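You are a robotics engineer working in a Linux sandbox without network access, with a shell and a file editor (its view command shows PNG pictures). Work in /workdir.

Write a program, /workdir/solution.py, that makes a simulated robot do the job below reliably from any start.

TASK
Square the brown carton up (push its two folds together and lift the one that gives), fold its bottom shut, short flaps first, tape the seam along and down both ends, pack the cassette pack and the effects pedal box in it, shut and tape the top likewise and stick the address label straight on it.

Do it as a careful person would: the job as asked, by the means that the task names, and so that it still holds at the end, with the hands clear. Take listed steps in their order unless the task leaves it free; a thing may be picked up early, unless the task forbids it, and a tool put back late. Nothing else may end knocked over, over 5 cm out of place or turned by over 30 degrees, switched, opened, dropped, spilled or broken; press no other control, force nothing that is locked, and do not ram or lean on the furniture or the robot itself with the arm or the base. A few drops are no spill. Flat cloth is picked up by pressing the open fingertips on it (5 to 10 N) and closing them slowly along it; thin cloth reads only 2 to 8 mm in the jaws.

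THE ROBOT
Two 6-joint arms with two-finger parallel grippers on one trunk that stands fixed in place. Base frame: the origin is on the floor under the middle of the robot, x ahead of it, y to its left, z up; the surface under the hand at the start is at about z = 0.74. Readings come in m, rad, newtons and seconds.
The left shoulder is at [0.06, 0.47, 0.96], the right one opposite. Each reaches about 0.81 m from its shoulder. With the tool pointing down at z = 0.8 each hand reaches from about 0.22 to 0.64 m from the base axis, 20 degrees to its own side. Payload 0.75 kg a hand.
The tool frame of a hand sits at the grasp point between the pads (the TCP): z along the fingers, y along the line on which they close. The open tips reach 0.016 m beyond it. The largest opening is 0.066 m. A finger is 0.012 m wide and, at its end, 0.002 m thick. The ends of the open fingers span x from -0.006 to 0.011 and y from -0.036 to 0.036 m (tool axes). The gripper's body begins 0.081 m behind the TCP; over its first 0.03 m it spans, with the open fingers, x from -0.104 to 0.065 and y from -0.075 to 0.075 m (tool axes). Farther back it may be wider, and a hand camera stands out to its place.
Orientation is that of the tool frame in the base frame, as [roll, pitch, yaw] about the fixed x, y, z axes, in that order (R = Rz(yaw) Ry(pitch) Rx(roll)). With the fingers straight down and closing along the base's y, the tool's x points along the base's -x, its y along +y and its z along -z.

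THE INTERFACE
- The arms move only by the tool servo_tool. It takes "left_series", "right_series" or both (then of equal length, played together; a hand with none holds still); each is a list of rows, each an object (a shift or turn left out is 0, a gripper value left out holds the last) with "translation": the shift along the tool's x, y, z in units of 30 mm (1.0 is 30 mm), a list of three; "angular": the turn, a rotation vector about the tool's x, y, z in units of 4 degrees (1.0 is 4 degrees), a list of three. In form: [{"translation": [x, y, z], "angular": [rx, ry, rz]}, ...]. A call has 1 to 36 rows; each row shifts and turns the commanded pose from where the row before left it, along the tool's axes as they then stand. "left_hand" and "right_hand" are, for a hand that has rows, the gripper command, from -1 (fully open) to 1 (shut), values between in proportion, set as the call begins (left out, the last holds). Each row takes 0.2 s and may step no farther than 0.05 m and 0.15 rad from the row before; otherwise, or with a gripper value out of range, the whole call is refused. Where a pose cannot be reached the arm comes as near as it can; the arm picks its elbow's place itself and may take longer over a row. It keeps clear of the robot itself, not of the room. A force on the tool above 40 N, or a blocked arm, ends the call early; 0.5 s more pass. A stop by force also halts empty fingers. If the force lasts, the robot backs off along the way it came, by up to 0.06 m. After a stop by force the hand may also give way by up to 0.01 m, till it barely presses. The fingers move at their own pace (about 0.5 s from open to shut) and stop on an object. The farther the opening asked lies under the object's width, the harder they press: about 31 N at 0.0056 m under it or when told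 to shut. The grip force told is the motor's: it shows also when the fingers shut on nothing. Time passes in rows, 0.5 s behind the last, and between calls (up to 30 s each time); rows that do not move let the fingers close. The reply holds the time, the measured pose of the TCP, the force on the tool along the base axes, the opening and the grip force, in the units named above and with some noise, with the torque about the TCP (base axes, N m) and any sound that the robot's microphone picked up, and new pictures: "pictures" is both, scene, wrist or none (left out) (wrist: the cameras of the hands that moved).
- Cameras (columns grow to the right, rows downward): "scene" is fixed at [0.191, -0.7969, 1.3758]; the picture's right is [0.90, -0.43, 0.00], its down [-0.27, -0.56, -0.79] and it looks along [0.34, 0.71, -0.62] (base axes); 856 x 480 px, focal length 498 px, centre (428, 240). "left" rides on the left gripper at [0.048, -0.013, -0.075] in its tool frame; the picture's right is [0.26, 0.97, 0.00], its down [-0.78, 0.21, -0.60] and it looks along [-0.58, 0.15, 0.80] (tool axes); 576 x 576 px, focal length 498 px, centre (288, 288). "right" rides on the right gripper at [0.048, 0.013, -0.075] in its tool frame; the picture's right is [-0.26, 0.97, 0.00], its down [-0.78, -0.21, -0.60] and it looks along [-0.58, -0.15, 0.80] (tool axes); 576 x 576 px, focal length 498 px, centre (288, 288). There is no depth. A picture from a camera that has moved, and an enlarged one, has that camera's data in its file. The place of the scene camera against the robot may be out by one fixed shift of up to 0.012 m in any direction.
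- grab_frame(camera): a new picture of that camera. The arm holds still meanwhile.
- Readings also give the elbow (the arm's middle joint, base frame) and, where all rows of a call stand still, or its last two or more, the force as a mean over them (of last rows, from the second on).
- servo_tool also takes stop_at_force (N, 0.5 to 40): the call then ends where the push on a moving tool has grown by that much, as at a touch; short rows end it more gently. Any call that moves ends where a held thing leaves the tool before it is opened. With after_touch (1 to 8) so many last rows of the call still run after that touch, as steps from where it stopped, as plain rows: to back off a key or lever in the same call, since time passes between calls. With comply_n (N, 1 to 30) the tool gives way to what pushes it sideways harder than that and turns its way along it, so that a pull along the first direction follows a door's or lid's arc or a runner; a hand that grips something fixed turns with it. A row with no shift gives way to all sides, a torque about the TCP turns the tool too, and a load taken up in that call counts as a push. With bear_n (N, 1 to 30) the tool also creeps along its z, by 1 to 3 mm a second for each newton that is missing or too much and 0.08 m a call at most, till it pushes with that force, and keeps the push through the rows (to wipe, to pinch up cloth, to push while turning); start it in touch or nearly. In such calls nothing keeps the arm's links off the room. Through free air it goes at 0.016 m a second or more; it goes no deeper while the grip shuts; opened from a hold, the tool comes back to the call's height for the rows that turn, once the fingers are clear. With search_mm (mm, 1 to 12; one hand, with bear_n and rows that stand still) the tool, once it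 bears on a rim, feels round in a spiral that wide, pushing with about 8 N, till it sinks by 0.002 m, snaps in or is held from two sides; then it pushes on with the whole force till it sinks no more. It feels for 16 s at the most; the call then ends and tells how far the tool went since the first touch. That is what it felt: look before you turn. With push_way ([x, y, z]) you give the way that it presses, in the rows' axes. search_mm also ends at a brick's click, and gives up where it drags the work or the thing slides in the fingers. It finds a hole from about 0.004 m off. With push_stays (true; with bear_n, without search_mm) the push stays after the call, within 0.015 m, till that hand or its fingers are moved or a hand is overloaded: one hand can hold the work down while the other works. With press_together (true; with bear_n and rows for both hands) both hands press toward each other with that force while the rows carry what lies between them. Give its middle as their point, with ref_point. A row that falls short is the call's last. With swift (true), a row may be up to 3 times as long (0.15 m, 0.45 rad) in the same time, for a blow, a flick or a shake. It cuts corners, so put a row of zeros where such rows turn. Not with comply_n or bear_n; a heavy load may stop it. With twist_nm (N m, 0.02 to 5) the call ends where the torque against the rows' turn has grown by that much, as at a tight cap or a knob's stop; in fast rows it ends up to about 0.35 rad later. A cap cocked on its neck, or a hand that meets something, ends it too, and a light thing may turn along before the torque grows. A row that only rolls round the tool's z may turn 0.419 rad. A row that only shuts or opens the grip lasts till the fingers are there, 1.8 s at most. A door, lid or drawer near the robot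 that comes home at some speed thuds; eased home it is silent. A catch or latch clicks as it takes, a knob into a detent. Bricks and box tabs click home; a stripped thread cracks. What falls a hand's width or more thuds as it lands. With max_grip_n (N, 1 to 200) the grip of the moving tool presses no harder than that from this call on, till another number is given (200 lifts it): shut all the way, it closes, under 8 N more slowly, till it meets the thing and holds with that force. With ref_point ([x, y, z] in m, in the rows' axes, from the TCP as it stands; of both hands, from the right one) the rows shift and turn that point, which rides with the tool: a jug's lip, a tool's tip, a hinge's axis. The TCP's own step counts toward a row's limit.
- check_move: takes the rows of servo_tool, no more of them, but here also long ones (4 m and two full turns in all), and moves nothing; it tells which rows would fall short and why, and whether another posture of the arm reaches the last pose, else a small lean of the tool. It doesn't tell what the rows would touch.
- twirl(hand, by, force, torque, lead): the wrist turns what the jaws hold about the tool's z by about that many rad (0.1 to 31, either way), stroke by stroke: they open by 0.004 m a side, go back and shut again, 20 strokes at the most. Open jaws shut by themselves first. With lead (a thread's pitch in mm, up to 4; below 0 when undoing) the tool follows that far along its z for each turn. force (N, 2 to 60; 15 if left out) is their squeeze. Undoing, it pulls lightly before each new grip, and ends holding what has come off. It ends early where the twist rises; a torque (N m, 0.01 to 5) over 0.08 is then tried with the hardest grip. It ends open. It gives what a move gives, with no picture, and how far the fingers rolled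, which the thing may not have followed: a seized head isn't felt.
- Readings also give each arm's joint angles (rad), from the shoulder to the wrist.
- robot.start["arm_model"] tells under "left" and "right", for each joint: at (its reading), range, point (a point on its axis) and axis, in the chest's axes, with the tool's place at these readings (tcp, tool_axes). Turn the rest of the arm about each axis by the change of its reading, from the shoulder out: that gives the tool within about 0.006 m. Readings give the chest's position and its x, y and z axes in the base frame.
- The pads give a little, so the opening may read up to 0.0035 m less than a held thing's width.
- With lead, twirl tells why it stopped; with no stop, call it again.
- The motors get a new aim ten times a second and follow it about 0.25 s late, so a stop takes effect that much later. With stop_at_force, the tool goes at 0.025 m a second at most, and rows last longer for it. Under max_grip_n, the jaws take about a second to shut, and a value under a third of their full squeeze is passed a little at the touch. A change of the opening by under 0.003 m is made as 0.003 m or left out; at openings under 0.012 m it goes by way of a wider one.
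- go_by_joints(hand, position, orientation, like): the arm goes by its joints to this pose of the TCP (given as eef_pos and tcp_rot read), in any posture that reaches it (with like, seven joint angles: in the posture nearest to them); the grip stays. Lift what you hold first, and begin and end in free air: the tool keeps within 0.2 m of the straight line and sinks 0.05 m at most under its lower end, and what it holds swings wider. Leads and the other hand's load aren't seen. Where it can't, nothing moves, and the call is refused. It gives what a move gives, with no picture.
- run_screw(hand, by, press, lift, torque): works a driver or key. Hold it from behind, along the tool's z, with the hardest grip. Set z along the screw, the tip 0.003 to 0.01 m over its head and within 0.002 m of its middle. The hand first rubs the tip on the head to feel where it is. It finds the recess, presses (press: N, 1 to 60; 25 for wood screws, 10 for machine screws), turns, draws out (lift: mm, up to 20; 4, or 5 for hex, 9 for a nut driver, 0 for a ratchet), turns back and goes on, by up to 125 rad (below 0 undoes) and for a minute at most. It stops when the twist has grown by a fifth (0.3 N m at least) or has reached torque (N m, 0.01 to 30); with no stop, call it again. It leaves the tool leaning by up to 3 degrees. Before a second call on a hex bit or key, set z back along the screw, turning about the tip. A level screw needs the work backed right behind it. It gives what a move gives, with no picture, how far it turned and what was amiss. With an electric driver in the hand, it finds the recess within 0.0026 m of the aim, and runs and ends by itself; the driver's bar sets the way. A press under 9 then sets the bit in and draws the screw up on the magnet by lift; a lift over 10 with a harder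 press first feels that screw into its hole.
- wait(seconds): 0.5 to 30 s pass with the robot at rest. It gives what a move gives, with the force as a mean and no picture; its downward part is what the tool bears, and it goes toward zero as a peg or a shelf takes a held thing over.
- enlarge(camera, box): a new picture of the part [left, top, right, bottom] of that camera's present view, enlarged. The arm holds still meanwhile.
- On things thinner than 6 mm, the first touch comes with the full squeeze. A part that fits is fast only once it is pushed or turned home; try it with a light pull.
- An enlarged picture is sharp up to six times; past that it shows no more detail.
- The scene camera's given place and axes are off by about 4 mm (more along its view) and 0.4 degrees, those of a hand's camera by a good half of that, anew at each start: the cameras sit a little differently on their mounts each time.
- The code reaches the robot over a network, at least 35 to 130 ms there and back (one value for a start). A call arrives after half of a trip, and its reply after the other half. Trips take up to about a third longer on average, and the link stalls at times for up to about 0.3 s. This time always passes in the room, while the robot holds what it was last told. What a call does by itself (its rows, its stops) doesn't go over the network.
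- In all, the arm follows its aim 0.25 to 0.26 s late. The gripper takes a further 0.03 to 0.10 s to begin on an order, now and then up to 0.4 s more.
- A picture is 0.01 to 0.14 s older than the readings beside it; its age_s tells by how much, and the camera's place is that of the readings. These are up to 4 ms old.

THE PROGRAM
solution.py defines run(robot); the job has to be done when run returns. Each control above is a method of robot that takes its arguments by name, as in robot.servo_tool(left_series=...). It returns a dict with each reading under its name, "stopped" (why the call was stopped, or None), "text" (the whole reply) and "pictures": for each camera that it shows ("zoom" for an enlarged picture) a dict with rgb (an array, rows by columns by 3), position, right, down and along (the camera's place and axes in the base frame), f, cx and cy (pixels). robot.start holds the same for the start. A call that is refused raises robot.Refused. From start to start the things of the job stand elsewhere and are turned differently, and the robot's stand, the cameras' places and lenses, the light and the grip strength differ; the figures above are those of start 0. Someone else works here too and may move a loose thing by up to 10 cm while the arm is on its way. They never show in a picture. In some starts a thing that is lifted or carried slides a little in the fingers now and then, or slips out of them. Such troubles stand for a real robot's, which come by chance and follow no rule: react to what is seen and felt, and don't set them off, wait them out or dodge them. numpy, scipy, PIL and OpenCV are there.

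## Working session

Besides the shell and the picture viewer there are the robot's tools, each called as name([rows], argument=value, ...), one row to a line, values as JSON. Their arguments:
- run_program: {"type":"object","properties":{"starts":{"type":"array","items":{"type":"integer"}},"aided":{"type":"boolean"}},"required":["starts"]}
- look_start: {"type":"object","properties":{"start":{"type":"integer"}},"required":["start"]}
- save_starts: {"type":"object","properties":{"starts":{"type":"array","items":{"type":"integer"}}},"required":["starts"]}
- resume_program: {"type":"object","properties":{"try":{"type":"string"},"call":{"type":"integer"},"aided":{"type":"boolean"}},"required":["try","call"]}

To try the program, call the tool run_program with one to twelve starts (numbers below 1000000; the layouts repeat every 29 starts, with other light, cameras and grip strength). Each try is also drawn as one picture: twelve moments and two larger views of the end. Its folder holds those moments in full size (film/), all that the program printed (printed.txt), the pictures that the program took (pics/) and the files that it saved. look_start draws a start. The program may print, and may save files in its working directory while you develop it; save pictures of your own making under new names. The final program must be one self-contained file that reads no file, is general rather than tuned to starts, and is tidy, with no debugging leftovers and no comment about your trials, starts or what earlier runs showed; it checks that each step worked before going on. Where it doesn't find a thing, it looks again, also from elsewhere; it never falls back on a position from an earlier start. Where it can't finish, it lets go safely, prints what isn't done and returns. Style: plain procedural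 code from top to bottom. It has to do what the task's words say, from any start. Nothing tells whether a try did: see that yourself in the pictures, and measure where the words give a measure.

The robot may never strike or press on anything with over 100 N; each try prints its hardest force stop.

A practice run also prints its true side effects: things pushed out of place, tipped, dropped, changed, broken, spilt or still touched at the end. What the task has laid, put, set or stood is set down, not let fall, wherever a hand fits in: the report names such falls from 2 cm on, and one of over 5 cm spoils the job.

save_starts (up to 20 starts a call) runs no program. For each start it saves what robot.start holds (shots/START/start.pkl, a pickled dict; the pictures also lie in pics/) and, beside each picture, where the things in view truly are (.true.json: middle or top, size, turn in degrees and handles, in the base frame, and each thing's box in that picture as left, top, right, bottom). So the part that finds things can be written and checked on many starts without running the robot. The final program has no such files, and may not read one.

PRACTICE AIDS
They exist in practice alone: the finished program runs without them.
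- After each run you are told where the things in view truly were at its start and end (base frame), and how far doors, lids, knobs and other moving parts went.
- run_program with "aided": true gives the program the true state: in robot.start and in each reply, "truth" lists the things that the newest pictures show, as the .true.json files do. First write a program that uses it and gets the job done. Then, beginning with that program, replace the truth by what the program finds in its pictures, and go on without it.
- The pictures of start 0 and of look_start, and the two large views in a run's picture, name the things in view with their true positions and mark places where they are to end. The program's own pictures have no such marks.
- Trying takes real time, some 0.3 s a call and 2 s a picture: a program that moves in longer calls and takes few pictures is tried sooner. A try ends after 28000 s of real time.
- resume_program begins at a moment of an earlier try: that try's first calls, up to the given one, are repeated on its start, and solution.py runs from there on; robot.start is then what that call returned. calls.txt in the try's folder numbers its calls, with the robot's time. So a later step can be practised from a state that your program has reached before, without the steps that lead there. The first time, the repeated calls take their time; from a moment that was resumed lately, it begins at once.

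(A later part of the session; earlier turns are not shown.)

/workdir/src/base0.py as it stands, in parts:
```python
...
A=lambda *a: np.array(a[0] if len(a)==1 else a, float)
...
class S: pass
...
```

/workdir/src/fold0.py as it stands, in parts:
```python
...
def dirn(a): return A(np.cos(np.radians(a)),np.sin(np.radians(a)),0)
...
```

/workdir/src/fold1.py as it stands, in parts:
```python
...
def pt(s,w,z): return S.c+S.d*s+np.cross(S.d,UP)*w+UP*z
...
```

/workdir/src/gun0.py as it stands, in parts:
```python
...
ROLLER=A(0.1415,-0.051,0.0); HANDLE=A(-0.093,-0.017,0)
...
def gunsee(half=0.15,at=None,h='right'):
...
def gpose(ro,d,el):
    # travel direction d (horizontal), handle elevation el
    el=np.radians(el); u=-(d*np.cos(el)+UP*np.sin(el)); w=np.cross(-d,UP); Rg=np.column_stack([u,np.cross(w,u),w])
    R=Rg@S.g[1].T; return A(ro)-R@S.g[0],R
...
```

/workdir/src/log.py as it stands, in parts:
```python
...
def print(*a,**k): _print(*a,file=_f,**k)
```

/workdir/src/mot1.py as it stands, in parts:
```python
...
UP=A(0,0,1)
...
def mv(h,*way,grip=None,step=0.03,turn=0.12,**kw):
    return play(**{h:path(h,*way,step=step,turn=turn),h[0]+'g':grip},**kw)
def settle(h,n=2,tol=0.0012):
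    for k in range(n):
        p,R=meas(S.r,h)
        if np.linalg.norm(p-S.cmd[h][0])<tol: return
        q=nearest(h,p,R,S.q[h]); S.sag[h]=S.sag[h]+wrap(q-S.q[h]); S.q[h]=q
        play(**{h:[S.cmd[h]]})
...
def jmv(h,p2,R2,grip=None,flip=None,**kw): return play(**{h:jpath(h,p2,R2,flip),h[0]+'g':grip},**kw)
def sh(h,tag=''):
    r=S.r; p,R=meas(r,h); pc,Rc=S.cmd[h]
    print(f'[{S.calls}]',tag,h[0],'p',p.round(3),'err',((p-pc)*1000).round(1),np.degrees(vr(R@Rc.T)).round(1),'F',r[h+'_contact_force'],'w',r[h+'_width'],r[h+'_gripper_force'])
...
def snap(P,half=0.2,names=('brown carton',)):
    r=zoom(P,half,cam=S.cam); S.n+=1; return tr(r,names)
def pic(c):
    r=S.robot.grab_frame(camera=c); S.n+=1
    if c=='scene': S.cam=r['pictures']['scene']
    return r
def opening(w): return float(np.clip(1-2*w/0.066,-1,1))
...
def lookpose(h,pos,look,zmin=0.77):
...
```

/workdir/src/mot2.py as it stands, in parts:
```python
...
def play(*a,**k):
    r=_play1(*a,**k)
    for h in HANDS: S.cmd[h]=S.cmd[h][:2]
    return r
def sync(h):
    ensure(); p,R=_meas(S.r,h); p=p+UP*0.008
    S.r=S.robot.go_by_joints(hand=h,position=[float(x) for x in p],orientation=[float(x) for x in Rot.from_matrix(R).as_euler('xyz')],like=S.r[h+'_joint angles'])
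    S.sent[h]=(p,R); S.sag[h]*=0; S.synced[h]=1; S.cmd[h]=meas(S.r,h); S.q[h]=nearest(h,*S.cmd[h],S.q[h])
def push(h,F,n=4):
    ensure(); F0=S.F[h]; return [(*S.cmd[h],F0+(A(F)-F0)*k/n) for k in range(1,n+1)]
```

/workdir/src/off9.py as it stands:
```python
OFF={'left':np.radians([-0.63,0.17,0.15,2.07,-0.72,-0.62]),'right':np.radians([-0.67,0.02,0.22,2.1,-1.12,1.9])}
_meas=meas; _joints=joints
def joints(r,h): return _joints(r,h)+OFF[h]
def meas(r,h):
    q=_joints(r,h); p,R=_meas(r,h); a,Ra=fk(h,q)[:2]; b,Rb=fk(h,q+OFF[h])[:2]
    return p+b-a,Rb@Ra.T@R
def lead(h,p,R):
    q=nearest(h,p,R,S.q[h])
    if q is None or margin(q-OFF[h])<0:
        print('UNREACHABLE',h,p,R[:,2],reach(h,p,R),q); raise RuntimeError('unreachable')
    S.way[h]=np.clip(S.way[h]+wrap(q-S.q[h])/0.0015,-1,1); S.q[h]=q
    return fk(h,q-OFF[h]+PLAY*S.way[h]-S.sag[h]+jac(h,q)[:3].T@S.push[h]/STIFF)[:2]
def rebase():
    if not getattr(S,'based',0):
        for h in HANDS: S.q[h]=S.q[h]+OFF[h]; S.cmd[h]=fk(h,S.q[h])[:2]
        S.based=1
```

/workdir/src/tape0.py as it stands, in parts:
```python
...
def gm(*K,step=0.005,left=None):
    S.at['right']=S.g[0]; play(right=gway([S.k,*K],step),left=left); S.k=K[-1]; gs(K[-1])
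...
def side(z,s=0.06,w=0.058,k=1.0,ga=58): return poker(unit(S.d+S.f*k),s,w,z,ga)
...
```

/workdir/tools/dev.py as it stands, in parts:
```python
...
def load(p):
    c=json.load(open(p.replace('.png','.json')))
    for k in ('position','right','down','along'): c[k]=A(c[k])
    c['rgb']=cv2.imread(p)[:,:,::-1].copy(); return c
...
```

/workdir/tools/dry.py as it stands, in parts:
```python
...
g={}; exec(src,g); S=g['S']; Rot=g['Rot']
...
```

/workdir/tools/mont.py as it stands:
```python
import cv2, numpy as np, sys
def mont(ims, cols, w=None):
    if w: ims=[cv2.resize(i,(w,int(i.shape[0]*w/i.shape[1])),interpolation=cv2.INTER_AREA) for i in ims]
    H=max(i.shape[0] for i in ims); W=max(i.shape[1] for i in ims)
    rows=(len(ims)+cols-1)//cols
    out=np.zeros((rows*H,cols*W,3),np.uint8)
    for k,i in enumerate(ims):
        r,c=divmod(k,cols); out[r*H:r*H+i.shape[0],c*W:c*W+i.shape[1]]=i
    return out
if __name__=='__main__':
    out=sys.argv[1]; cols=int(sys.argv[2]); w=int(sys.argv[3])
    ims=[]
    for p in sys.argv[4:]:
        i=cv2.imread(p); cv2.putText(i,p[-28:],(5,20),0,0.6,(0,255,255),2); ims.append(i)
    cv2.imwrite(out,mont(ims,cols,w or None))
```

```bash
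cd /workdir; for f in src/fold0.py src/fold1.py src/gun0.py src/tape0.py src/clamp0.py src/clamp1.py exp/s1.py exp/p1.py exp/f11.py exp/f14.py exp/t13.py exp/t14.py; do echo "#### $f"; cat $f; done
```

```text
#### src/fold0.py
def box(T):
    f,b=A(T['brown carton front wall']['centre'] if 'brown carton front wall' in T else T['brown carton']['centre']),A(T['brown carton back wall']['centre'])
    a=np.radians(T['brown carton']['yaw']); return (f+b)/2,A(np.cos(a),np.sin(a),0)
def fpose(P,n,r,al,ga,off=0.004):
    al,ga=np.radians(al),np.radians(ga)
    tip=P+r*(UP*np.cos(al)-n*np.sin(al))+off*(n*np.cos(al)+UP*np.sin(al))
    R=frame(-n*np.sin(ga)-UP*np.cos(ga),-n*np.cos(ga)+UP*np.sin(ga))
    return tip-R@A(-0.003,0,0.016),R
def lpose(c,u,h,r,al,off=0.005,up=0,out=0,ga=0.8):
    n=np.cross(UP,u)*SIDE[h]; m=u*SIDE[h]; al=np.radians(al)
    tip=c+n*0.0767+r*(UP*np.cos(al)-n*np.sin(al))+off*(n*np.cos(al)+UP*np.sin(al))+UP*up+m*out
    R=frame(-m*np.sin(ga)-UP*np.cos(ga),-m*np.cos(ga)+UP*np.sin(ga))
    return tip-R@A(0,0,0.016),R
def lpose2(c,u,h,r,al,off=0.004,up=0,out=0,lean=0.3,along=0.9):
    n=-np.cross(UP,u)*SIDE[h]; m=u*SIDE[h]; al=np.radians(al)
    tip=c+n*0.0767+r*(UP*np.cos(al)-n*np.sin(al))+off*(n*np.cos(al)+UP*np.sin(al))+UP*up+m*out
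    R=frame(-(m*along+n*lean+UP*0.8),-UP)
    return tip-R@A(0,0,0.016),R
def hold(c,d,s,z,w=0.0,ga=0.8):
    R=frame(-d*np.sin(ga)-UP*np.cos(ga),-UP)
    return c+d*s+np.cross(-d,UP)*-w+UP*z-R@A(0.008,0,0.016),R
def dirn(a): return A(np.cos(np.radians(a)),np.sin(np.radians(a)),0)
def strad(c,m,n,s,a,z,rho,ga=50):
    # inner tip: s inside of long flap n, a inside of the short hinge at end m, z over the hinge
    ga,rho=np.radians(ga),np.radians(rho); zt=-m*np.sin(ga)-UP*np.cos(ga); k=UP*np.sin(ga)-m*np.cos(ga)
    e=n*np.cos(rho)+k*np.sin(rho); up=k*np.cos(rho)-n*np.sin(rho)
    R=frame(zt,-up); tip=c+m*(0.1067-a)+n*(0.0767-s)+UP*z
    return tip+e*0.033-zt*0.016,R
def keys(K,n):
    K=A(K); return [K[i]+(K[i+1]-K[i])*t for i in range(len(K)-1) for t in np.arange(1,n+1)/n]
def guard(lim=0.028):
    for h in HANDS:
        if S.r['stopped'] or np.linalg.norm(meas(S.r,h)[0]-S.cmd[h][0])>lim: raise RuntimeError('lag')
def seen(d):
    T=snap(S.c); c,u=box(T); c[2]=S.c[2]; S.c=c; d=u*np.sign(u@d); return c,d,-np.cross(d,UP)
def lever(c,m,n,a,r,be,bh,ga=45,off=0.002):
    # outer tip on the long flap n at radius r and angle be; hand turned about the hinge by bh
    be,bh,ga=np.radians([be,bh,ga]); k=UP*np.cos(bh)-n*np.sin(bh); e=n*np.cos(bh)+UP*np.sin(bh)
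    zt=-m*np.sin(ga)-k*np.cos(ga); R=frame(zt,-k)
    tip=c+UP*0.0035+m*(0.1067-a)+n*0.0767+r*(UP*np.cos(be)-n*np.sin(be))+off*(n*np.cos(be)+UP*np.sin(be))
    return tip-e*0.033-zt*0.016,R
def shove(c,m,n,a,r,be,ga=50,off=0.003):
    be,ga=np.radians([be,ga]); R=frame(-n*np.sin(ga)-UP*np.cos(ga),-UP)
    tip=c+UP*0.0035+m*(0.1067-a)+n*0.0767+r*(UP*np.cos(be)-n*np.sin(be))+off*(n*np.cos(be)+UP*np.sin(be))
    return tip-R@A(0.005,0,0.016),R
#### src/fold1.py
HL,HW=0.1067,0.0767
def pt(s,w,z): return S.c+S.d*s+np.cross(S.d,UP)*w+UP*z
def look(half=0.2):
    T=snap(S.c,half); T={**S.T,**T}; c,u=box(T); c[2]=S.c[2]; S.c=c; S.d=u*np.sign(u@S.d); S.f=np.cross(S.d,UP); print('     c',c.round(4),np.degrees(np.arctan2(S.d[1],S.d[0])).round(1))
def lean(m,ga): ga=np.radians(ga); return -m*np.sin(ga)-UP*np.cos(ga)
def creaser(a,z,ga,w,s=0.04):
    R=frame(lean(S.d,ga),S.f); e=R[:,1]*np.sign(R[:,1]@-S.d)
    return pt(HL-a,s-HW,z)-e*w/2-R[:,2]*0.016,R
def poker(m,s,w,z,ga):
    R=frame(lean(m,ga),-UP); return pt(s,w,z)-R[:,2]*0.016,R
def about(pose,P,w): Q=rv(w); return P+Q@(pose[0]-P),Q@pose[1]
def arc(r,be,off=0.003):
    be=np.radians(be); return r*np.sin(be)-off*np.cos(be),0.0035+r*np.cos(be)+off*np.sin(be)
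def go(h,P,**k): play(**{h:P},**k); sh(h); guard()
def flappinch(m,side,a,r,ga):
    R=frame(lean(m,ga),-UP); return S.c+m*(HL-a)+S.f*side*HW+UP*(0.0035+r)-R[:,2]*0.016,R
def holder(s,w,z,ga=46):
    R=frame(lean(S.d,ga),-UP); return pt(s,w,z)-R@A(0.008,0,0.016),R
#### src/gun0.py
from scipy.optimize import least_squares
ROLLER=A(0.1415,-0.051,0.0); HANDLE=A(-0.093,-0.017,0)
def gunpose(g,R0):
    c=A(g['centre']); h=A(g['handles'][0])
    def f(x):
        R=rv(x)@R0; u=R[:,0]
        return np.r_[(c+R@HANDLE-h)/0.001,(np.degrees(np.arccos(R[2,2]))-g['tilt'])/0.7,np.degrees(wrap(np.arctan2(u[1],u[0])-np.radians(g['yaw'])))*np.hypot(u[0],u[1])/0.7,x/0.3]
    s=least_squares(f,np.zeros(3)); return c,rv(s.x)@R0
def gunsee(half=0.15,at=None,h='right'):
    p,R=meas(S.r,h)
    r=zoom(p+R@S.g[0]*0.8 if at is None else at,half,cam=S.cam); S.n+=1
    T=truth(r); g=T.get('red tape gun')
    if g:
        c,Rg=gunpose(g,R@S.g[1]); ro=c+Rg@ROLLER; S.g=(R.T@(ro-p),R.T@Rg)
        print('   roller',ro.round(3),'u',Rg[:,0].round(2),'w',Rg[:,2].round(2),'in tool',(S.g[0]*1000).round(0),'rot',"psi",np.degrees(np.arctan2(S.g[1][2,0],abs(S.g[1][0,0]))).round(1),"yaw",np.degrees(S.g[1][1,0]).round(1),"roll",np.degrees(S.g[1][1,2]).round(1))
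    new=[(n,T[n]) for n in T if 'tape' in n and n!='red tape gun']
    if new: print('   ',new)
    return T
def gpose(ro,d,el):
    # travel direction d (horizontal), handle elevation el
    el=np.radians(el); u=-(d*np.cos(el)+UP*np.sin(el)); w=np.cross(-d,UP); Rg=np.column_stack([u,np.cross(w,u),w])
    R=Rg@S.g[1].T; return A(ro)-R@S.g[0],R
def gpath(*way,d,step=0.01,turn=5):
    out=[]
    for (a,ea),(b,eb) in zip(way,way[1:]):
        n=max(1,int(np.ceil(max(np.linalg.norm(A(b)-a)/step,abs(eb-ea)/turn))))
        out+=[gpose(A(a)+(A(b)-a)*k/n,d,ea+(eb-ea)*k/n) for k in range(1,n+1)]
    return out
def txt():
    t=S.r['text']; L=[l for l in t.split('\n') if not l.startswith(('left_','right_','chest','time_s'))]
    if L: print('   text:',L)
#### src/tape0.py
def rp(s,z,w=0): return pt(s,w,0.005+z)
def gway(K,step=0.005):
    # rows of s, z, elevation, force along d, force up
    K=A(K); out=[]
    for a,b in zip(K,K[1:]):
        n=int(max(1,np.ceil(max(np.hypot(*(b-a)[:2])/step,abs(b[2]-a[2])/4,np.hypot(*(b-a)[3:])/2.5))))
        for k in range(1,n+1):
            x=a+(b-a)*k/n; out.append((*gpose(rp(x[0],x[1]),S.d,x[2]),S.d*x[3]+UP*x[4]))
    return out
def gm(*K,step=0.005,left=None):
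    S.at['right']=S.g[0]; play(right=gway([S.k,*K],step),left=left); S.k=K[-1]; gs(K[-1])
def gs(tag=''):
    p,R=meas(S.r,'right'); ro=p+R@S.g[0]-S.c-UP*0.005; u=(R@S.g[1])[:,0]; F=A(S.r['right_contact_force']); L=A(S.r['left_contact_force'])
    print(f'[{S.calls}]',A(tag).round(3),'roller s,w,z',(A(ro@S.d,ro@S.f,ro[2])*1000).round(1),'el',np.degrees(np.arctan2(-u[2],-u@S.d)).round(1),'F',A(F@S.d,F@S.f,F[2]).round(1),'L',A(L@S.d,L@S.f,L[2]).round(1),'T',(A(S.r['right_torque'])@S.f).round(2),S.r['right_width'])
def see():
    g=S.g; gunsee(0.2); S.g=g; look(); pic('left')
def side(z,s=0.06,w=0.058,k=1.0,ga=58): return poker(unit(S.d+S.f*k),s,w,z,ga)
def corner(e,a0,a1,el0,el1,F,T=2.0,n=4):
    out=[]
    for t in np.linspace(0,1,n+1):
        a=np.radians(a0+(a1-a0)*t); c,s=np.cos(a),np.sin(a); out.append((e-c*0.0115,s*0.0115,el0+(el1-el0)*t,F*c+T*s,-F*s+T*c))
    return out
#### src/clamp0.py
def clamp(h,c,u,half,phi,tau=np.radians(38)):
    v=np.cross(UP,u); d=-SIDE[h]*u; e=UP*np.cos(phi)+v*np.sin(phi)
    R=frame(d*np.cos(tau)-e*np.sin(tau),e)
    return c-d*half-R@A(0.008,0,0.016),R
def squeeze(u,F):
    for h in HANDS: S.push[h]=-SIDE[h]*u*F
    both(lambda h,t:S.cmd[h],range(2))
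def cpose(T):
    a=np.radians(T['brown carton']['yaw']); return A(T['brown carton']['centre']),A(np.cos(a),np.sin(a),0)
#### src/clamp1.py
def clamp(h,C,yaw,th,gap=0.0,F=0.0,tau=45,up={'left':1,'right':1}):
    d=dirn(yaw); inw=d*SIDE[h]; e=rv(d*np.radians(th))@UP; la=np.radians(tau)*np.cos(np.radians(th))
    R=frame(inw*np.cos(la)-e*np.sin(la),-e*up[h]); tip=max((R@A(x,0,0.016) for x in (-0.006,0.008)),key=lambda t:t@inw)
    return C-inw*(0.1085+gap)-tip,R,inw*F
#### exp/s1.py
def run(robot):
    a=np.radians(-90); u=A(np.cos(a),np.sin(a),0); v=A(-u[1],u[0],0); c=A(0.49,-0.055,0.74)
    hz=unit(v+0.55*u); Rl=frame(hz*0.72-UP*0.69,np.cross(UP,hz)); 
    tip=c+u*0.015-v*0.14; pl=tip-Rl[:,2]*0.016
    jmv('left',pl+UP*0.12,Rl,grip=1); mv('left',pl+UP*0.02); settle('left'); touch('left',coarse=0.016); sh('left'); z0=meas(S.r,'left')[0][2]
    mv('left',A(pl[0],pl[1],z0+0.0055)); settle('left'); sh('left'); pic('left')
    mv('left',S.cmd['left'][0]+v*0.02,step=0.003); sh('left'); pic('left'); tr(S.r)
    mv('left',S.cmd['left'][0]-UP*0.012,step=0.004); sh('left'); pic('left'); T=snap(c+u*0.07); c=A(T['brown carton']['centre']); c[2]=0.74
    Rr=frame(-u*np.cos(0.7)-UP*np.sin(0.7),v); low=Rr[:,1]*np.sign(-Rr[2,1])*0.034+Rr[:,2]*0.016
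    p=c+u*0.275-v*0.02-low
    jmv('right',p+UP*0.1,Rr,grip=-1); mv('right',p+UP*0.02); settle('right'); touch('right',coarse=0.016); sh('right')
    mv('right',S.cmd['right'][0]-u*0.035+UP*0.003,step=0.004); sh('right'); snap(c+u*0.07)
    for a0,a1 in ((0,10),(10,25),(25,50),(50,90)):
        P=[]
        for a in np.radians(np.arange(a0+2.5,a1+1,2.5)):
            P.append((c+u*0.105-v*0.02+0.135*(u*np.cos(a)+UP*np.sin(a))-low,Rr))
        play(right=P); sh('right'); sh('left'); T=snap(c+u*0.07)
        if T['brown carton left wall']['now']<a1*0.4: break
#### exp/p1.py
def run(robot):
    T=snap(A(0.46,-0.147,0.8)); c,u=cpose(T); v=np.cross(UP,u)
    mboth(lambda h:(S.cmd[h][0]+UP*0.16-SIDE[h]*u*-0.04,S.cmd[h][1]))
    b=A(T['brown carton back wall']['centre']); print(b)
    for s in (1,-1):
        R=frame(v,u*s); print(s,ik('right',b-v*0.06,R), ik('right',A(0.42,-0.175,0.93),Rz(-np.pi/2)@rv(-u*np.pi/2)@R))
    R=frame(v,u); Rt=rv(-u*0.3)@R
    jmv('right',b-v*0.17+UP*0.12,Rt,grip=-1); mv('right',(b-v*0.16+UP*0.01,Rt),(b-v*0.12,rv(-u*0.15)@R),(b-v*0.09,R)); settle('right'); pic('right')
    mv('right',b-v*0.058,step=0.008); settle('right'); mv('right',S.cmd['right'][0],grip=1); sh('right'); pic('right'); snap(c)
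    p=S.cmd['right'][0]
    mv('right',p+UP*0.08,step=0.01); sh('right'); snap(c)
    R2=rv(-u*np.pi/2)@R
    mv('right',(A(0.47,-0.17,0.99),R2),turn=0.08); sh('right'); snap(c)
    mv('right',(A(0.42,-0.185,0.97),Rz(-np.pi/2)@R2),turn=0.08); sh('right'); snap(c)
    mv('right',A(0.42,-0.185,0.923),step=0.008); sh('right'); snap(c)
    mv('right',S.cmd['right'][0],grip=0); mv('right',S.cmd['right'][0]+UP*0.12); snap(c)
#### exp/f11.py
def run(robot):
    w=0.066; S.ang=dict(B=0,near=0,far=0)
    jmv('left',*creaser(-0.06,0.1,35,w),grip=opening(w)); mv('left',creaser(-0.02,0.062,35,w)); settle('left')
    go('left',[creaser(*k,w) for k in keys([(-0.02,0.062,35),(0.005,0.062,35),(0.02,0.057,35),(0.042,0.04,25)],4)]); snap(S.c)
    go('left',[creaser(*k,w) for k in keys([(0.042,0.04,25),(0.048,0.0,22)],5)]); snap(S.c)
    go('left',[creaser(*k,w) for k in keys([(0.048,0.0,22),(0.05,-0.03,22)],5)]); snap(S.c)
    for w in (0.052,0.04,0.028,0.016):
        go('left',[creaser(w*0.93-0.002,-0.032,22,w)],lg=opening(w))
    look(); robot.wait(seconds=12); snap(S.c); pic('left')
    go('left',[creaser(*k,0.055) for k in keys([(0.016,-0.032,22),(0.045,-0.03,22),(0.04,0.03,25),(0.0,0.06,35)],3)],lg=opening(0.055)); look()
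#### exp/f14.py
def swing(side,b0,b1,drop=0.006):
    P0=S.cmd['left']; n=int(np.ceil(abs(b1-b0)/5))
    go('left',[about(P0,pt(0,side*HW,0.0035-drop),-side*S.d*np.radians((b1-b0)*k/n)) for k in range(1,n+1)])
def take(side):
    jmv('left',*flappinch(S.d,side,-0.05,0.075,80),grip=opening(0.04),flip=1); mv('left',flappinch(S.d,side,-0.012,0.064,80)); settle('left'); print(np.degrees(S.q['left']).round())
    mv('left',flappinch(S.d,side,0.03,0.057,80),step=0.01); mv('left',S.cmd['left'][0],grip=1); sh('left')
def leave(side):
    S.robot.wait(seconds=8); snap(S.c); swing(side,76,48); p,R=S.cmd['left']; mv('left',p+UP*0.005,grip=opening(0.018)); mv('left',p+UP*0.005-R[:,2]*0.07,step=0.012); look()
def run(robot):
    mv('left',creaser(-0.05,0.09,45,0.055)); S.ang=dict(B=0,near=0)
    take(1); S.ang=None
    p,R=S.cmd['right']; mv('right',(p+UP*0.01-S.f*0.005,rv(np.cross(UP,S.f)*-0.08)@R),step=0.004); mv('right',S.cmd['right'][0],grip=0); mv('right',S.cmd['right'][0]+UP*0.11)
    mv('left',S.cmd['left'][0]-UP*0.006,step=0.004); look(); S.ang=dict(near=0,far=0)
    f=lambda a,z,w=-0.012:poker(unit(-S.d-S.f*np.clip((0.045-a)*7,0,0.6)),a-HL,w,z,50)
    jmv('right',*f(-0.05,0.11),grip=1); mv('right',f(-0.02,0.062)); settle('right')
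    go('right',[f(*k) for k in keys([(-0.02,0.062),(0.005,0.062),(0.025,0.057),(0.045,0.038),(0.055,0.01),(0.055,-0.01)],4)]); look(); S.ang=dict(near=0)
    swing(1,0,45)
    go('right',[f(*k) for k in keys([(0.055,-0.01),(0.05,0.005),(0.03,0.02),(-0.005,0.04)],3)]); mv('right',S.cmd['right'][0]+A(0,-0.08,0.03),S.cmd['right'][0]+A(-0.1,-0.15,0.05))
    swing(1,45,76); leave(1); S.ang=dict(far=45)
    take(-1); mv('left',S.cmd['left'][0]-UP*0.006,step=0.004); swing(-1,0,76); leave(-1); S.ang=dict(A=90)
    jmv('left',*holder(0.13,0.0,0.11),grip=-1,flip=0); mv('left',holder(0.06,0.0,0.07)); settle('left')
    go('left',path('left',holder(0.06,0,0.02),step=0.008)); look()
    go('left',path('left',holder(0.06,0,-0.018),step=0.005),lg=opening(0.05)); look()
    u=dirn(10); v=np.cross(UP,u); gc=A(0.529,-0.486,0.769)
    R=frame(lean(-u,40),u); p=gc-u*0.043-v*0.017; p[2]=0.765; S.ang=None
    jmv('right',p+UP*0.12,R,grip=opening(0.05),flip=0)
    mv('right',p+UP*0.04,step=0.015); settle('right'); mv('right',p,step=0.01); settle('right'); mv('right',p,p,p,grip=1); sh('right')
    Rg=np.column_stack([u,v,UP]); S.g=(R.T@(gc+Rg@ROLLER-p),R.T@Rg)
    mv('right',p+UP*0.1,p+UP*0.2,step=0.01); gunsee(0.2)
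    S.armed=1; S.ang=dict(A=90)
    jmv('right',*gpose(pt(-0.17,0,0.03),S.d,80),flip=0); gunsee(0.2); print(np.degrees(S.q['right']).round()); pic('right'); pic('left')
#### exp/t13.py
def run(robot):
    E=0.1085; r=0.0115; sync('right'); S.load['right']=(2.5,S.g[0]*0.45); S.k=(-0.17,0.025,80,0,0)
    mv('right',gpose(rp(-0.17,0.025),S.d,80))
    gm((-0.15,-0.02,110,0,0),(-0.135,-0.055,125,0,0),step=0.01); settle('right'); gunsee(0.2); gs(S.k)
    gm((-E-r,-0.055,125,0,0),left=push('left',-UP*12))
    gm((-E-r,-0.055,125,5.5,0))
    gm((-E-r,-0.03,125,5.5,1))
    gm((-E-r,-0.01,125,5.5,1)); look()
    gm((-E-r,-0.01,125,0,0),(-E-r-0.003,0.01,115,0,0),(-E-0.005,0.022,95,0,0),(-0.098,0.02,80,0,0)); 
    gm((-0.098,r,80,0,0),(-0.098,r,80,0,-7))
    gm((-0.05,r,74,1,-7)); gm((0.01,r,70,1,-7)); look()
    play(left=push('left',0*UP)); mv('left',holder(0.06,0,0.01),holder(0.075,0,0.025),holder(0.12,0.0,0.035),step=0.006); sync('left')
    jmv('left',*side(0.04,0.08,0.08),grip=1); mv('left',side(0.015,0.05,0.042)); settle('left')
    mv('left',side(0.006,0.05,0.042),step=0.005); play(left=push('left',-UP*22)); sh('left')
    gm((0.06,r,56,1,-7)); gm((0.098,r,45,1,-7))
    gm((0.098,r,45,0,0),(0.105,0.018,42,0,0),(E+0.012,0.012,38,0,0),(E+r+0.004,-0.012,32,0,0)); look()
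    gm((E+r,-0.012,32,0,0),(E+r,-0.012,32,-5,0))
    gm((E+r,-0.035,28,-5,-1)); gm((E+r,-0.055,25,-5,-1)); look()
    for el in (35,45,55,65): gm((E+r,-0.055,el,-4,0))
    gm((E+r,-0.055,65,0,0),(E+r+0.015,-0.06,65,0,0)); gm((E+r+0.015,-0.085,65,0,0)); look()
#### exp/t14.py
def run(robot):
    E=0.1085; r=0.0115
    play(left=push('left',-UP*22)); sh('left')
    gm((0.06,r,56,1,-9)); gm((0.098,r,45,1,-9))
    gm((0.098,r,45,0,0),(0.105,0.024,42,0,0),(E+0.024,0.02,38,0,0)); gm((E+r+0.012,-0.012,32,0,0)); look()
    gm((E+r,-0.012,32,0,0),(E+r,-0.012,32,-5.5,0))
    gm((E+r,-0.035,28,-5.5,-1)); gm((E+r,-0.055,25,-5.5,-1)); look()
    for el in (35,45,55): gm((E+r,-0.055,el,-4,0))
    gm((E+r,-0.055,55,0,0),(E+r+0.015,-0.06,55,0,0)); gm((E+r+0.015,-0.085,55,0,0)); look()
```

```bash
cd /workdir; cat tools/dry.py tools/coll.py tools/fplan.py tools/last.sh tools/dev.py; ls runs | tail -20; du -sh runs; df -h . | tail -1
```

```text
import os,sys,pickle,base64,numpy as np,tempfile
src=open('/workdir/solution.py').read(); os.chdir(tempfile.mkdtemp())
g={}; exec(src,g); S=g['S']; Rot=g['Rot']
st=pickle.load(open('/workdir/shots/9/start.pkl','rb'))
if g['RESUME']: st.update(pickle.loads(base64.b64decode(g['RESUME']))[1]['rd'])
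class Fake:
    start=st
    class Refused(Exception): pass
    def rep(s):
        r=dict(st); r['text']=''; r['stopped']=None; r['truth']=[t for t in getattr(S,'T',{}).values() if t['name']!='red tape gun' or not getattr(S,'armed',0)]
        for h in ('left','right'):
            p,R=g['fk'](h,S.q[h]-g.get('OFF',{h:0})[h])[:2]; r[h+'_eef_pos']=list(p); r[h+'_tcp_rot']=list(Rot.from_matrix(R).as_euler('xyz'))
            q=(S.q[h]-g.get('OFF',{h:0})[h])*g['A'](g['SIDE'][h],1,1,g['SIDE'][h],1,g['SIDE'][h]); r[h+'_joint angles']=[q[0],q[1],0,*q[2:]]
        r['pictures']={k:v for k,v in st['pictures'].items()}; r['pictures']['zoom']=st['pictures']['scene']
        return r
    def __getattr__(s,n): return lambda **k:s.rep()
sys.path.insert(0,'/workdir/tools'); import coll
W={h:st[h+'_width'] for h in ('left','right')}; worst={}
_play=g['play']
def play(left=None,right=None,lg=None,rg=None,**kw):
    for h,x in (('left',lg),('right',rg)):
        if x is not None: W[h]=max(0.003,(1-x)*0.033)
    q=dict(S.q); P={'left':left or [],'right':right or []}; n=max(map(len,P.values())); rep={}
    for k in sorted({*range(0,n,2),n-1}):
        for h in P:
            if P[h]:
                x=g['nearest'](h,*P[h][min(k,len(P[h])-1)][:2],q[h]); q[h]=q[h] if x is None else x
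        M={h:coll.arm(h,q[h],W[h],g['fk']) for h in P}
        if getattr(S,'g',None) is not None and getattr(S,'armed',0):
            p,R=g['fk']('right',q['right'])[:2]; M['right'].update(coll.gun(p+R@S.g[0],R@S.g[1]))
        D={('L'+a,'R'+b):v for (a,b),v in coll.dist(M['left'],M['right'],0.015).items()}
        if getattr(S,'ang',None):
            C=coll.carton(S.c,S.d,S.ang); C['table']=coll.bx([0.3,-1,0.7],[1,1,0.74])
            for h in P:
                if P[h]: D.update({(h[0].upper()+a,b):v for (a,b),v in coll.dist({k:v for k,v in M[h].items() if k[:2] not in ('f+','f-') or int(k[2])>3},C,0.004).items()})
            for h in P:
                if P[h]: D.update({(h[0].upper()+a[:2]+'tip',b):v for (a,b),v in coll.dist({k:v for k,v in M[h].items() if k[:2] in ('f+','f-') and int(k[2])<=3},{k:v for k,v in C.items() if k[0]=='w'},0.003).items()})
        for key,v in D.items():
            key=tuple(x[:3] if x[1:3] in ('f+','f-') and len(x)==4 else x for x in key); rep[key]=min(rep.get(key,1),v)
    if rep:
        import traceback; ln=[f.lineno for f in traceback.extract_stack() if f.name=='run' and f.filename=='<string>'][-1]
        print('  near',src.split('\n')[ln-1].strip()[:50],'|',' '.join(f'{a}/{b}:{v*1000:.0f}' for (a,b),v in sorted(rep.items(),key=lambda x:x[1])[:5]))
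    return _play(left,right,lg,rg,**kw)
g['play']=play
g['run'](Fake()); t=open('log.txt').read()
if 'UNREACH' in t or 'Error' in t:
    print('DRY FAIL',[l for l in t.split('\n') if 'UNREACH' in l]); print('\n'.join(l for l in t.split('\n')[-30:] if 'in run' in l or 'Error' in l or l.startswith('    ') and '~' not in l and '^^' not in l)[-700:])
else: print('dry ok'); print(' '.join(l for l in t.split('\n') if l.startswith('[') and l.endswith('.]')))
import numpy as np
def bx(lo,hi): lo,hi=np.array(lo,float),np.array(hi,float); return ((lo+hi)/2,np.eye(3),(hi-lo)/2)
def hand(h,w):
    s=1 if h=='right' else -1
    P={'body':bx([-.025,-.075,-.11],[.025,.075,-.078]),'motor':bx([-.03,-.035,-.2],[.03,.035,-.11]),
       'cam':bx([.038,.013*s-.012,-.09],[.065,.013*s+.012,-.065]),'dummy':bx([-.104,-.021,-.135],[-.055,.021,-.09]),'mount':bx([-.06,-.015,-.14],[-.025,.015,-.12])}
    for k,sg in (('f+',1),('f-',-1)):
        for i in range(8):
            t=(i+.6)/8; z1=.016-.094*i/8; z0=z1-.094/8; tt=min(1,t*.094/.081); th=.002+.024*tt; hw=.006+.024*tt
            ys=sorted([sg*w/2,sg*(w/2+th)]); P[f'{k}{i}']=bx([-hw+.002*(1-tt),ys[0],z0],[hw+.002*(1-tt),ys[1],z1])
    return P
def place(P,p,R): return {k:(p+R@c,R@Q,e) for k,(c,Q,e) in P.items()}
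def arm(h,q,w,fk):
    p,R,e,wr=fk(h,q); P=place(hand(h,w),p,R)
    z=(wr-e)/np.linalg.norm(wr-e); x=np.cross(z,[0.1,0.2,1]); x/=np.linalg.norm(x)
    P['fore']=((e+wr)/2+z*0.01,np.column_stack([x,np.cross(z,x),z]),np.array([.033,.033,.16])); return P
def pts(b):
    c,Q,e=b; g=[np.linspace(-x,x,max(2,int(2*x/.008)+2)) for x in e]
    G=np.stack(np.meshgrid(*g),-1).reshape(-1,3); G=G[(np.abs(G)>e-1e-9).any(1)]; return c+G@Q.T
def sd(X,b):
    c,Q,e=b; q=np.abs((X-c)@Q)-e; return (np.linalg.norm(np.maximum(q,0),axis=1)+np.minimum(q.max(1),0)).min()
def dist(P1,P2,lim):
    out={}
    for k1,a in P1.items():
        X=None
        for k2,b in P2.items():
            if sd(a[0][None],b)-np.linalg.norm(a[2])>lim: continue
            if X is None: X=pts(a)
            v=sd(X,b)
            if v<lim: out[(k1,k2)]=v
    return out
def carton(c,d,ang,HL=.1067,HW=.0767):
    U=np.array([0,0,1.]); f=np.cross(d,U); P={}; H=c[2]-.74
    for k,m,D,L,dz in (('A',d,HL,HW-.004,0),('B',-d,HL,HW-.004,0),('far',f,HW,HL,.0035),('near',-f,HW,HL,.0035)):
        t=np.cross(U,m); P['w'+k]=(c+m*D+U*(dz-H)/2,np.column_stack([t,m,U]),np.array([L,.002,(H+dz)/2]))
        if ang.get(k) is not None:
            a=np.radians(ang[k]); r=U*np.cos(a)-m*np.sin(a); P[k]=(c+m*D+U*dz+r*.0375,np.column_stack([t,np.cross(r,t),r]),np.array([L,.002,.0375]))
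    return P
def gun(ro,Rg):
    o=ro-Rg@np.array([.1415,-.051,0])
    return place({'roll':bx([-.006,-.033,-.024],[.079,.053,.029]),'roll2':bx([-.016,-.012,-.024],[.089,.032,.029]),'roll3':bx([.015,-.043,-.024],[.058,.063,.029]),'plate':bx([-.03,-.035,-.029],[.12,.02,-.026]),'handle':bx([-.153,-.029,-.02],[-.023,-.005,.012])},o,Rg)
exec(open('/workdir/tools/dev.py').read()); UP=A(0,0,1); HANDS=('left','right')
def dirn(a): return A(np.cos(np.radians(a)),np.sin(np.radians(a)),0)
exec(open('src/clamp1.py').read())
def track(h,P):
    out=[]
    for b in (0,1):
        s=ik(h,*P[0][:2])
        if not s: return None
        q=s[b]; m=margin(q); Q=[q]; jump=0; rc=1
        for p in P[1:]:
            s=ik(h,*p[:2]); rc=min(rc,reach(h,*p[:2]))
            if not s: return 'reach'
            q2=min(s,key=lambda x:np.abs(wrap(x-q)).sum()); q2=q+wrap(q2-q); jump=max(jump,np.abs(q2-q).max()); q=q2; m=min(m,margin(q)); Q.append(q)
        out.append((round(m,2),round(jump,2),round(rc,3),np.degrees(Q[0][3:]).round(),np.degrees(Q[-1][3:]).round()))
    return max(out,key=lambda x:x[0])
for sg in (1,-1):
  for upv in (1,-1):
   for C1,y1 in ((A(0.43,-0.12,0.92),100),(A(0.42,-0.15,0.92),110)):
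    C0=A(0.458,-0.137,0.853); C2=A(0.45,-0.13,0.805)
    K=[(C0,129,0),(C0+UP*0.04,129,0),(C1,y1,0),(C1,y1,sg*180),(C2+UP*0.04,129,sg*180),(C2,129,sg*180)]
    for h in HANDS:
        P=[clamp(h,a[0]+(b[0]-a[0])*t,a[1]+(b[1]-a[1])*t,a[2]+(b[2]-a[2])*t,up={h:upv}) for a,b in zip(K,K[1:]) for t in np.linspace(0,1,37)]
        print(sg,upv,y1,h,track(h,P))
#!/bin/bash
# usage: last.sh [cols] [width] [pattern] [lastN]
d=$(ls -d /workdir/runs/*/ | sort | tail -1); echo $d; cat $d/printed.txt $d/log.txt | grep -v 'mean force' | cut -c1-260
python3 /workdir/tools/mont.py /workdir/view/a.png ${1:-3} ${2:-450} $(ls $d/pics/*.png | grep -v '/000_' | grep -E "${3:-png}" | tail -${4:-6})
import sys,os,glob
os.chdir('/workdir')
exec(open('src/base0.py').read()); exec(open('src/kin.py').read())
sys.path.insert(0,'/workdir/tools')
from mont import mont
def load(p):
    c=json.load(open(p.replace('.png','.json')))
    for k in ('position','right','down','along'): c[k]=A(c[k])
    c['rgb']=cv2.imread(p)[:,:,::-1].copy(); return c
def rect(cam,o,u,v,ur,vr_,res=0.0005):
    a=np.arange(ur[0],ur[1],res); b=np.arange(vr_[1],vr_[0],-res)
    P=o+a[None,:,None]*u+b[:,None,None]*v
    px=project(cam,P).astype(np.float32)
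    return cv2.remap(cam['rgb'],px[...,0],px[...,1],cv2.INTER_CUBIC)
def grid(im,ur,vr_,res,st=0.01):
    im=im.copy(); ov=im.copy()
    for a in np.arange(np.ceil(ur[0]/st)*st,ur[1],st):
        x=int(round((a-ur[0])/res)); cv2.line(ov,(x,0),(x,im.shape[0]),(0,255,255),1)
        if round(a/st)%2==0: cv2.putText(im,str(int(round(a*1000))),(x-12,12),0,0.4,(255,255,255),1)
    for b in np.arange(np.ceil(vr_[0]/st)*st,vr_[1],st):
        y=int(round((vr_[1]-b)/res)); cv2.line(ov,(0,y),(im.shape[1],y),(0,255,255),1)
        if round(b/st)%2==0: cv2.putText(im,str(int(round(b*1000))),(2,y+4),0,0.4,(255,255,255),1)
    return cv2.addWeighted(im,0.8,ov,0.2,0)
def save(p,rgb): cv2.imwrite(p,np.ascontiguousarray(rgb[:,:,::-1]))
def plot(x,y,c=None,title='',W=300,H=240):
    im=np.full((H,W,3),255,np.uint8); x,y=np.asarray(x,float),np.asarray(y,float)
    x0,x1,y0,y1=x.min(),x.max()+1e-12,y.min(),y.max()+1e-12; X=lambda v:int(10+(v-x0)/(x1-x0)*(W-20)); Y=lambda v:int(H-18-(v-y0)/(y1-y0)*(H-50))
    cv2.line(im,(X(0),0),(X(0),H),(200,200,200)); cv2.line(im,(0,Y(0)),(W,Y(0)),(200,200,200))
    col=[(255,0,0),(0,0,255),(0,160,0),(255,140,0),(160,0,160),(0,0,0)]
    for i in range(len(x)): cv2.circle(im,(X(x[i]),Y(y[i])),2,col[int(c[i])%6] if c is not None else (0,0,0),-1)
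    cv2.putText(im,title,(2,12),0,0.4,(0,0,0)); cv2.putText(im,f'y {y0:.3g}..{y1:.3g}',(2,25),0,0.4,(0,0,0)); cv2.putText(im,f'x {x0:.3g}..{x1:.3g}',(2,H-3),0,0.4,(0,0,0)); cv2.rectangle(im,(0,0),(W-1,H-1),(0,0,0)); return im
058_start9
059_start9
060_start9
061_start9
062_start9
063_start9
064_start9
065_start9
066_start9
067_start9
068_start9
069_start9
070_start9
071_start38
071_start9
072_start9
073_start9
074_start9
075_start9
076_start9
886M	runs
/dev/vda        252G  2.5G   79G   4% /
```

```bash
cd /workdir; cat > exp/r1.py <<'E'
def run(robot):
    play(left=push('left',0*UP)); mv('left',side(0.03,0.06,0.05),side(0.08,0.12,0.1),step=0.01); sync('left')
    S.ang=dict(A=90)
    mv('left',S.cmd['left'][0]+A(-0.02,0.1,0.05))
    gm((0.16,-0.06,55,0,0),(0.16,0.06,55,0,0),step=0.02); gunsee(0.2)
    u=dirn(10); v=np.cross(UP,u); gc=A(0.529,-0.486,0.769); Rg=np.column_stack([u,v,UP])
    R=Rg@S.g[1].T; p=gc+Rg@ROLLER-R@S.g[0]; print('p',p,'R',R[:,2])
    mv('right',gpose(pt(-0.05,0,0.08),S.d,70))
    jmv('right',p+UP*0.2,R,flip=0); S.ang=None; mv('right',p+UP*0.03,step=0.015); settle('right'); gunsee(0.2)
    for z in (0.015,0.005,0,-0.004):
        mv('right',p+UP*z,step=0.005); sh('right'); snap(gc,0.2,('red tape gun',))
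    S.load['right']=(0,np.zeros(3))
    mv('right',S.cmd['right'][0],grip=opening(0.05)); mv('right',S.cmd['right'][0]+UP*0.12,step=0.015); S.armed=0; snap(gc,0.2,('red tape gun',))
    for h,m in (('right',-S.d),('left',S.d)):
        P=S.c+m*0.11-UP*0.03; L=lookpose(h,P+m*0.16+UP*0.08+(S.f*-0.05 if h=='left' else S.f*-0.1),P,0.83)
        if L: jmv(h,L[0]+UP*0.1,L[1]); mv(h,L[0]); pic(h); mv(h,L[0]+UP*0.1)
E
./mk.sh -r 076_start9 232 src/off9.py src/mot2.py src/fold0.py src/fold1.py src/gun0.py src/tape0.py exp/r1.py
```

```text
  near play(left=push('left',0*UP)); mv('left',side(0.03, | Lbody/Rplate:7 Lbody/Rroll:10 Lbody/Rroll2:10 Lbody/Rroll3:15
  near play(left=push('left',0*UP)); mv('left',side(0.03, | Lbody/Rplate:11 Lbody/Rroll:13 Lbody/Rroll2:13
  near gm((0.16,-0.06,55,0,0),(0.16,0.06,55,0,0),step=0.0 | Rplate/wA:-2 Rplate/A:1
dry ok
```

resume_program(try="076_start9", call=232, aided=true)

```text
start 9: the program ran to its end; ended at 538 s after 31 calls; force stops 0; side effects: none; picture: runs/077_start9/film.png
truly, at the start (base frame, m): brown carton middle [0.49, -0.055, 0.742], turned -90.0 degrees; cassette pack middle [0.548, 0.108, 0.775], turned 164.0 degrees; brown carton inside top [0.445, -0.055, 0.818], turned -90.0 degrees; effects pedal box middle [0.387, 0.18, 0.764], turned -94.0 degrees; address label middle [0.62, 0.24, 0.815], turned -90.0 degrees; brown carton back bottom flap middle [0.401, -0.205, 0.751], turned to 0.0 degrees (shut 90.0, open 0.0); brown carton front bottom flap middle [0.401, -0.055, 0.742], turned to 0.0 degrees (shut 90.0, open 0.0); brown carton back wall middle [0.49, -0.205, 0.751], turned to 178.0 degrees (shut 90.0, open 0.0); brown carton left bottom flap middle [0.405, -0.025,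 0.748], turned to 0.0 degrees (shut 90.0, open 0.0); brown carton left wall middle [0.49, -0.025, 0.748], turned to 2.0 degrees (shut 90.0, open 0.0); brown carton back top flap middle [0.579, -0.205, 0.751], turned to 0.0 degrees (shut 90.0, open 0.0); brown carton front top flap middle [0.579, -0.055, 0.742], turned to 0.0 degrees (shut 90.0, open 0.0); brown carton left top flap middle [0.575, -0.025, 0.748], turned to 0.0 degrees (shut 90.0, open 0.0); label feeder middle [0.646, 0.24, 0.777], turned -90.0 degrees; red tape gun middle [0.529, -0.486, 0.769], turned 10.0 degrees
truly, at the end (base frame, m): brown carton middle [0.523, -0.096, 0.866], turned 129.0 degrees; cassette pack middle [0.551, 0.159, 0.775], turned 172.0 degrees; brown carton inside top [0.464, -0.145, 0.911], turned 129.0 degrees; effects pedal box middle [0.387, 0.18, 0.764], turned -94.0 degrees; address label middle [0.62, 0.24, 0.815], turned -90.0 degrees; brown carton right bottom flap middle [0.418, -0.091, 0.913], turned to 90.0 degrees (shut 90.0, open 0.0); brown carton right wall middle [0.395, -0.06, 0.866], turned to 88.4 degrees (shut 90.0, open 0.0); brown carton left bottom flap middle [0.507, -0.196, 0.913], turned to 90.0 degrees (shut 90.0, open 0.0); brown carton left wall middle [0.53, -0.226, 0.866], turned to 88.4 degrees (shut 90.0, open 0.0); brown carton back bottom flap middle [0.431, -0.166, 0.917], turned to 90.3 degrees (shut 90.0, open 0.0); brown carton front bottom flap middle [0.494, -0.12, 0.917], turned to 90.3 degrees (shut 90.0, open 0.0); brown carton back wall middle [0.402, -0.19, 0.866], turned to 91.6 degrees (shut 90.0, open 0.0); brown carton right top flap middle [0.395, -0.06, 0.782], turned to -0.0 degrees (shut 90.0, open 0.0); brown carton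 left top flap middle [0.529, -0.225, 0.782], turned to 1.2 degrees (shut 90.0, open 0.0); red tape gun middle [0.537, -0.487, 0.769], turned 11.0 degrees; brown carton back top flap middle [0.402, -0.19, 0.778], turned to 1.2 degrees (shut 90.0, open 0.0)
truly, parts that move: brown carton back bottom flap turns from 90 (shut) to 0 (open) degrees: 0 at the start, 0 to 90.3 on the way, 90.3 at the end; brown carton front bottom flap turns from 90 (shut) to 0 (open) degrees: 0 at the start, 0 to 90.3 on the way, 90.3 at the end; brown carton back wall turns from 90 (shut) to 0 (open) degrees: 178 at the start, 91.6 to 178 on the way, 91.6 at the end; brown carton left bottom flap turns from 90 (shut) to 0 (open) degrees: 0 at the start, 0 to 90 on the way, 90 at the end; brown carton left wall turns from 90 (shut) to 0 (open) degrees: 2 at the start, 2 to 88.4 on the way, 88.4 at the end; brown carton back top flap turns from 90 (shut) to 0 (open) degrees: 0 at the start, 0 to 1.2 on the way, 1.2 at the end; brown carton front top flap turns from 90 (shut) to 0 (open) degrees: 0 at the start, -0.1 to 0 on the way, -0.1 at the end; brown carton left top flap turns from 90 (shut) to 0 (open) degrees: 0 at the start, 0 to 1.2 on the way, 1.2 at the end
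```

```bash
cd /workdir; tools/last.sh 3 500 png 6
```

```text
/workdir/runs/077_start9/
[237] [ 0.16  0.06 55.    0.    0.  ] roller s,w,z [162.    0.3  58.5] el 54.5 F [-7.  -7.4 -8.4] L [-5.7  3.1 -0.2] T 0.25 0.0219
   roller [ 0.357 -0.009  0.974] u [ 0.36 -0.42 -0.84] w [-0.76 -0.65 -0.  ] in tool [140.  39. 123.] rot psi 42.7 yaw 2.2 roll 0.5
p [ 0.4867 -0.5129  0.7638] R [ 0.6643  0.1361 -0.735 ]
   roller [ 0.681 -0.505  0.77 ] u [ 0.97  0.21 -0.14] w [0.13 0.06 0.99] in tool [125.  34. 147.] rot psi 50.8 yaw -0.1 roll -0.9
[245]  r p [ 0.489 -0.514  0.78 ] err [ 2.2 -0.8  0.8] [-0.6 -0.4 -0.4] F [-2.8, 0.1, 1.5] w 0.0218 33.1
   T[246]: red tape gun [0.535, -0.487, 0.779] yaw 11.0 tilt 5 | bb=90 bw=92 fb=90 lb=90 lw=88 rb=90 rt=-0 rw=88 
[247]  r p [ 0.488 -0.514  0.77 ] err [ 1.1 -0.7  1.2] [-0.4 -0.3 -0.4] F [-5.1, 0.4, 3.1] w 0.0218 32.8
   T[248]: red tape gun [0.534, -0.487, 0.771] yaw 11.0 tilt 2 | bb=90 bw=92 fb=90 lb=90 lw=88 rb=90 rt=-0 rw=88 
[249]  r p [ 0.489 -0.514  0.767] err [ 2.6 -0.8  2.8] [ 0.  -0.6 -1. ] F [-4.5, -0.3, 7.0] w 0.0218 33.0
   T[250]: red tape gun [0.535, -0.487, 0.769] yaw 11.0 tilt 0 | bb=90 bw=92 fb=90 lb=90 lw=88 rb=90 rt=-0 rw=88 
[251]  r p [ 0.491 -0.514  0.766] err [ 4.4 -0.9  6.2] [ 0.  -1.2 -1. ] F [-8.2, 1.0, 12.4] w 0.0218 33.3
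   T[252]: red tape gun [0.537, -0.487, 0.769] yaw 11.0 tilt 0 | bb=90 bw=92 fb=90 lb=90 lw=88 rb=90 rt=-0 rw=88 
   T[255]: red tape gun [0.537, -0.487, 0.769] yaw 11.0 tilt 0 | bb=90 bw=92 fb=90 lb=90 lw=88 rb=90 rt=-0 rw=88 
```

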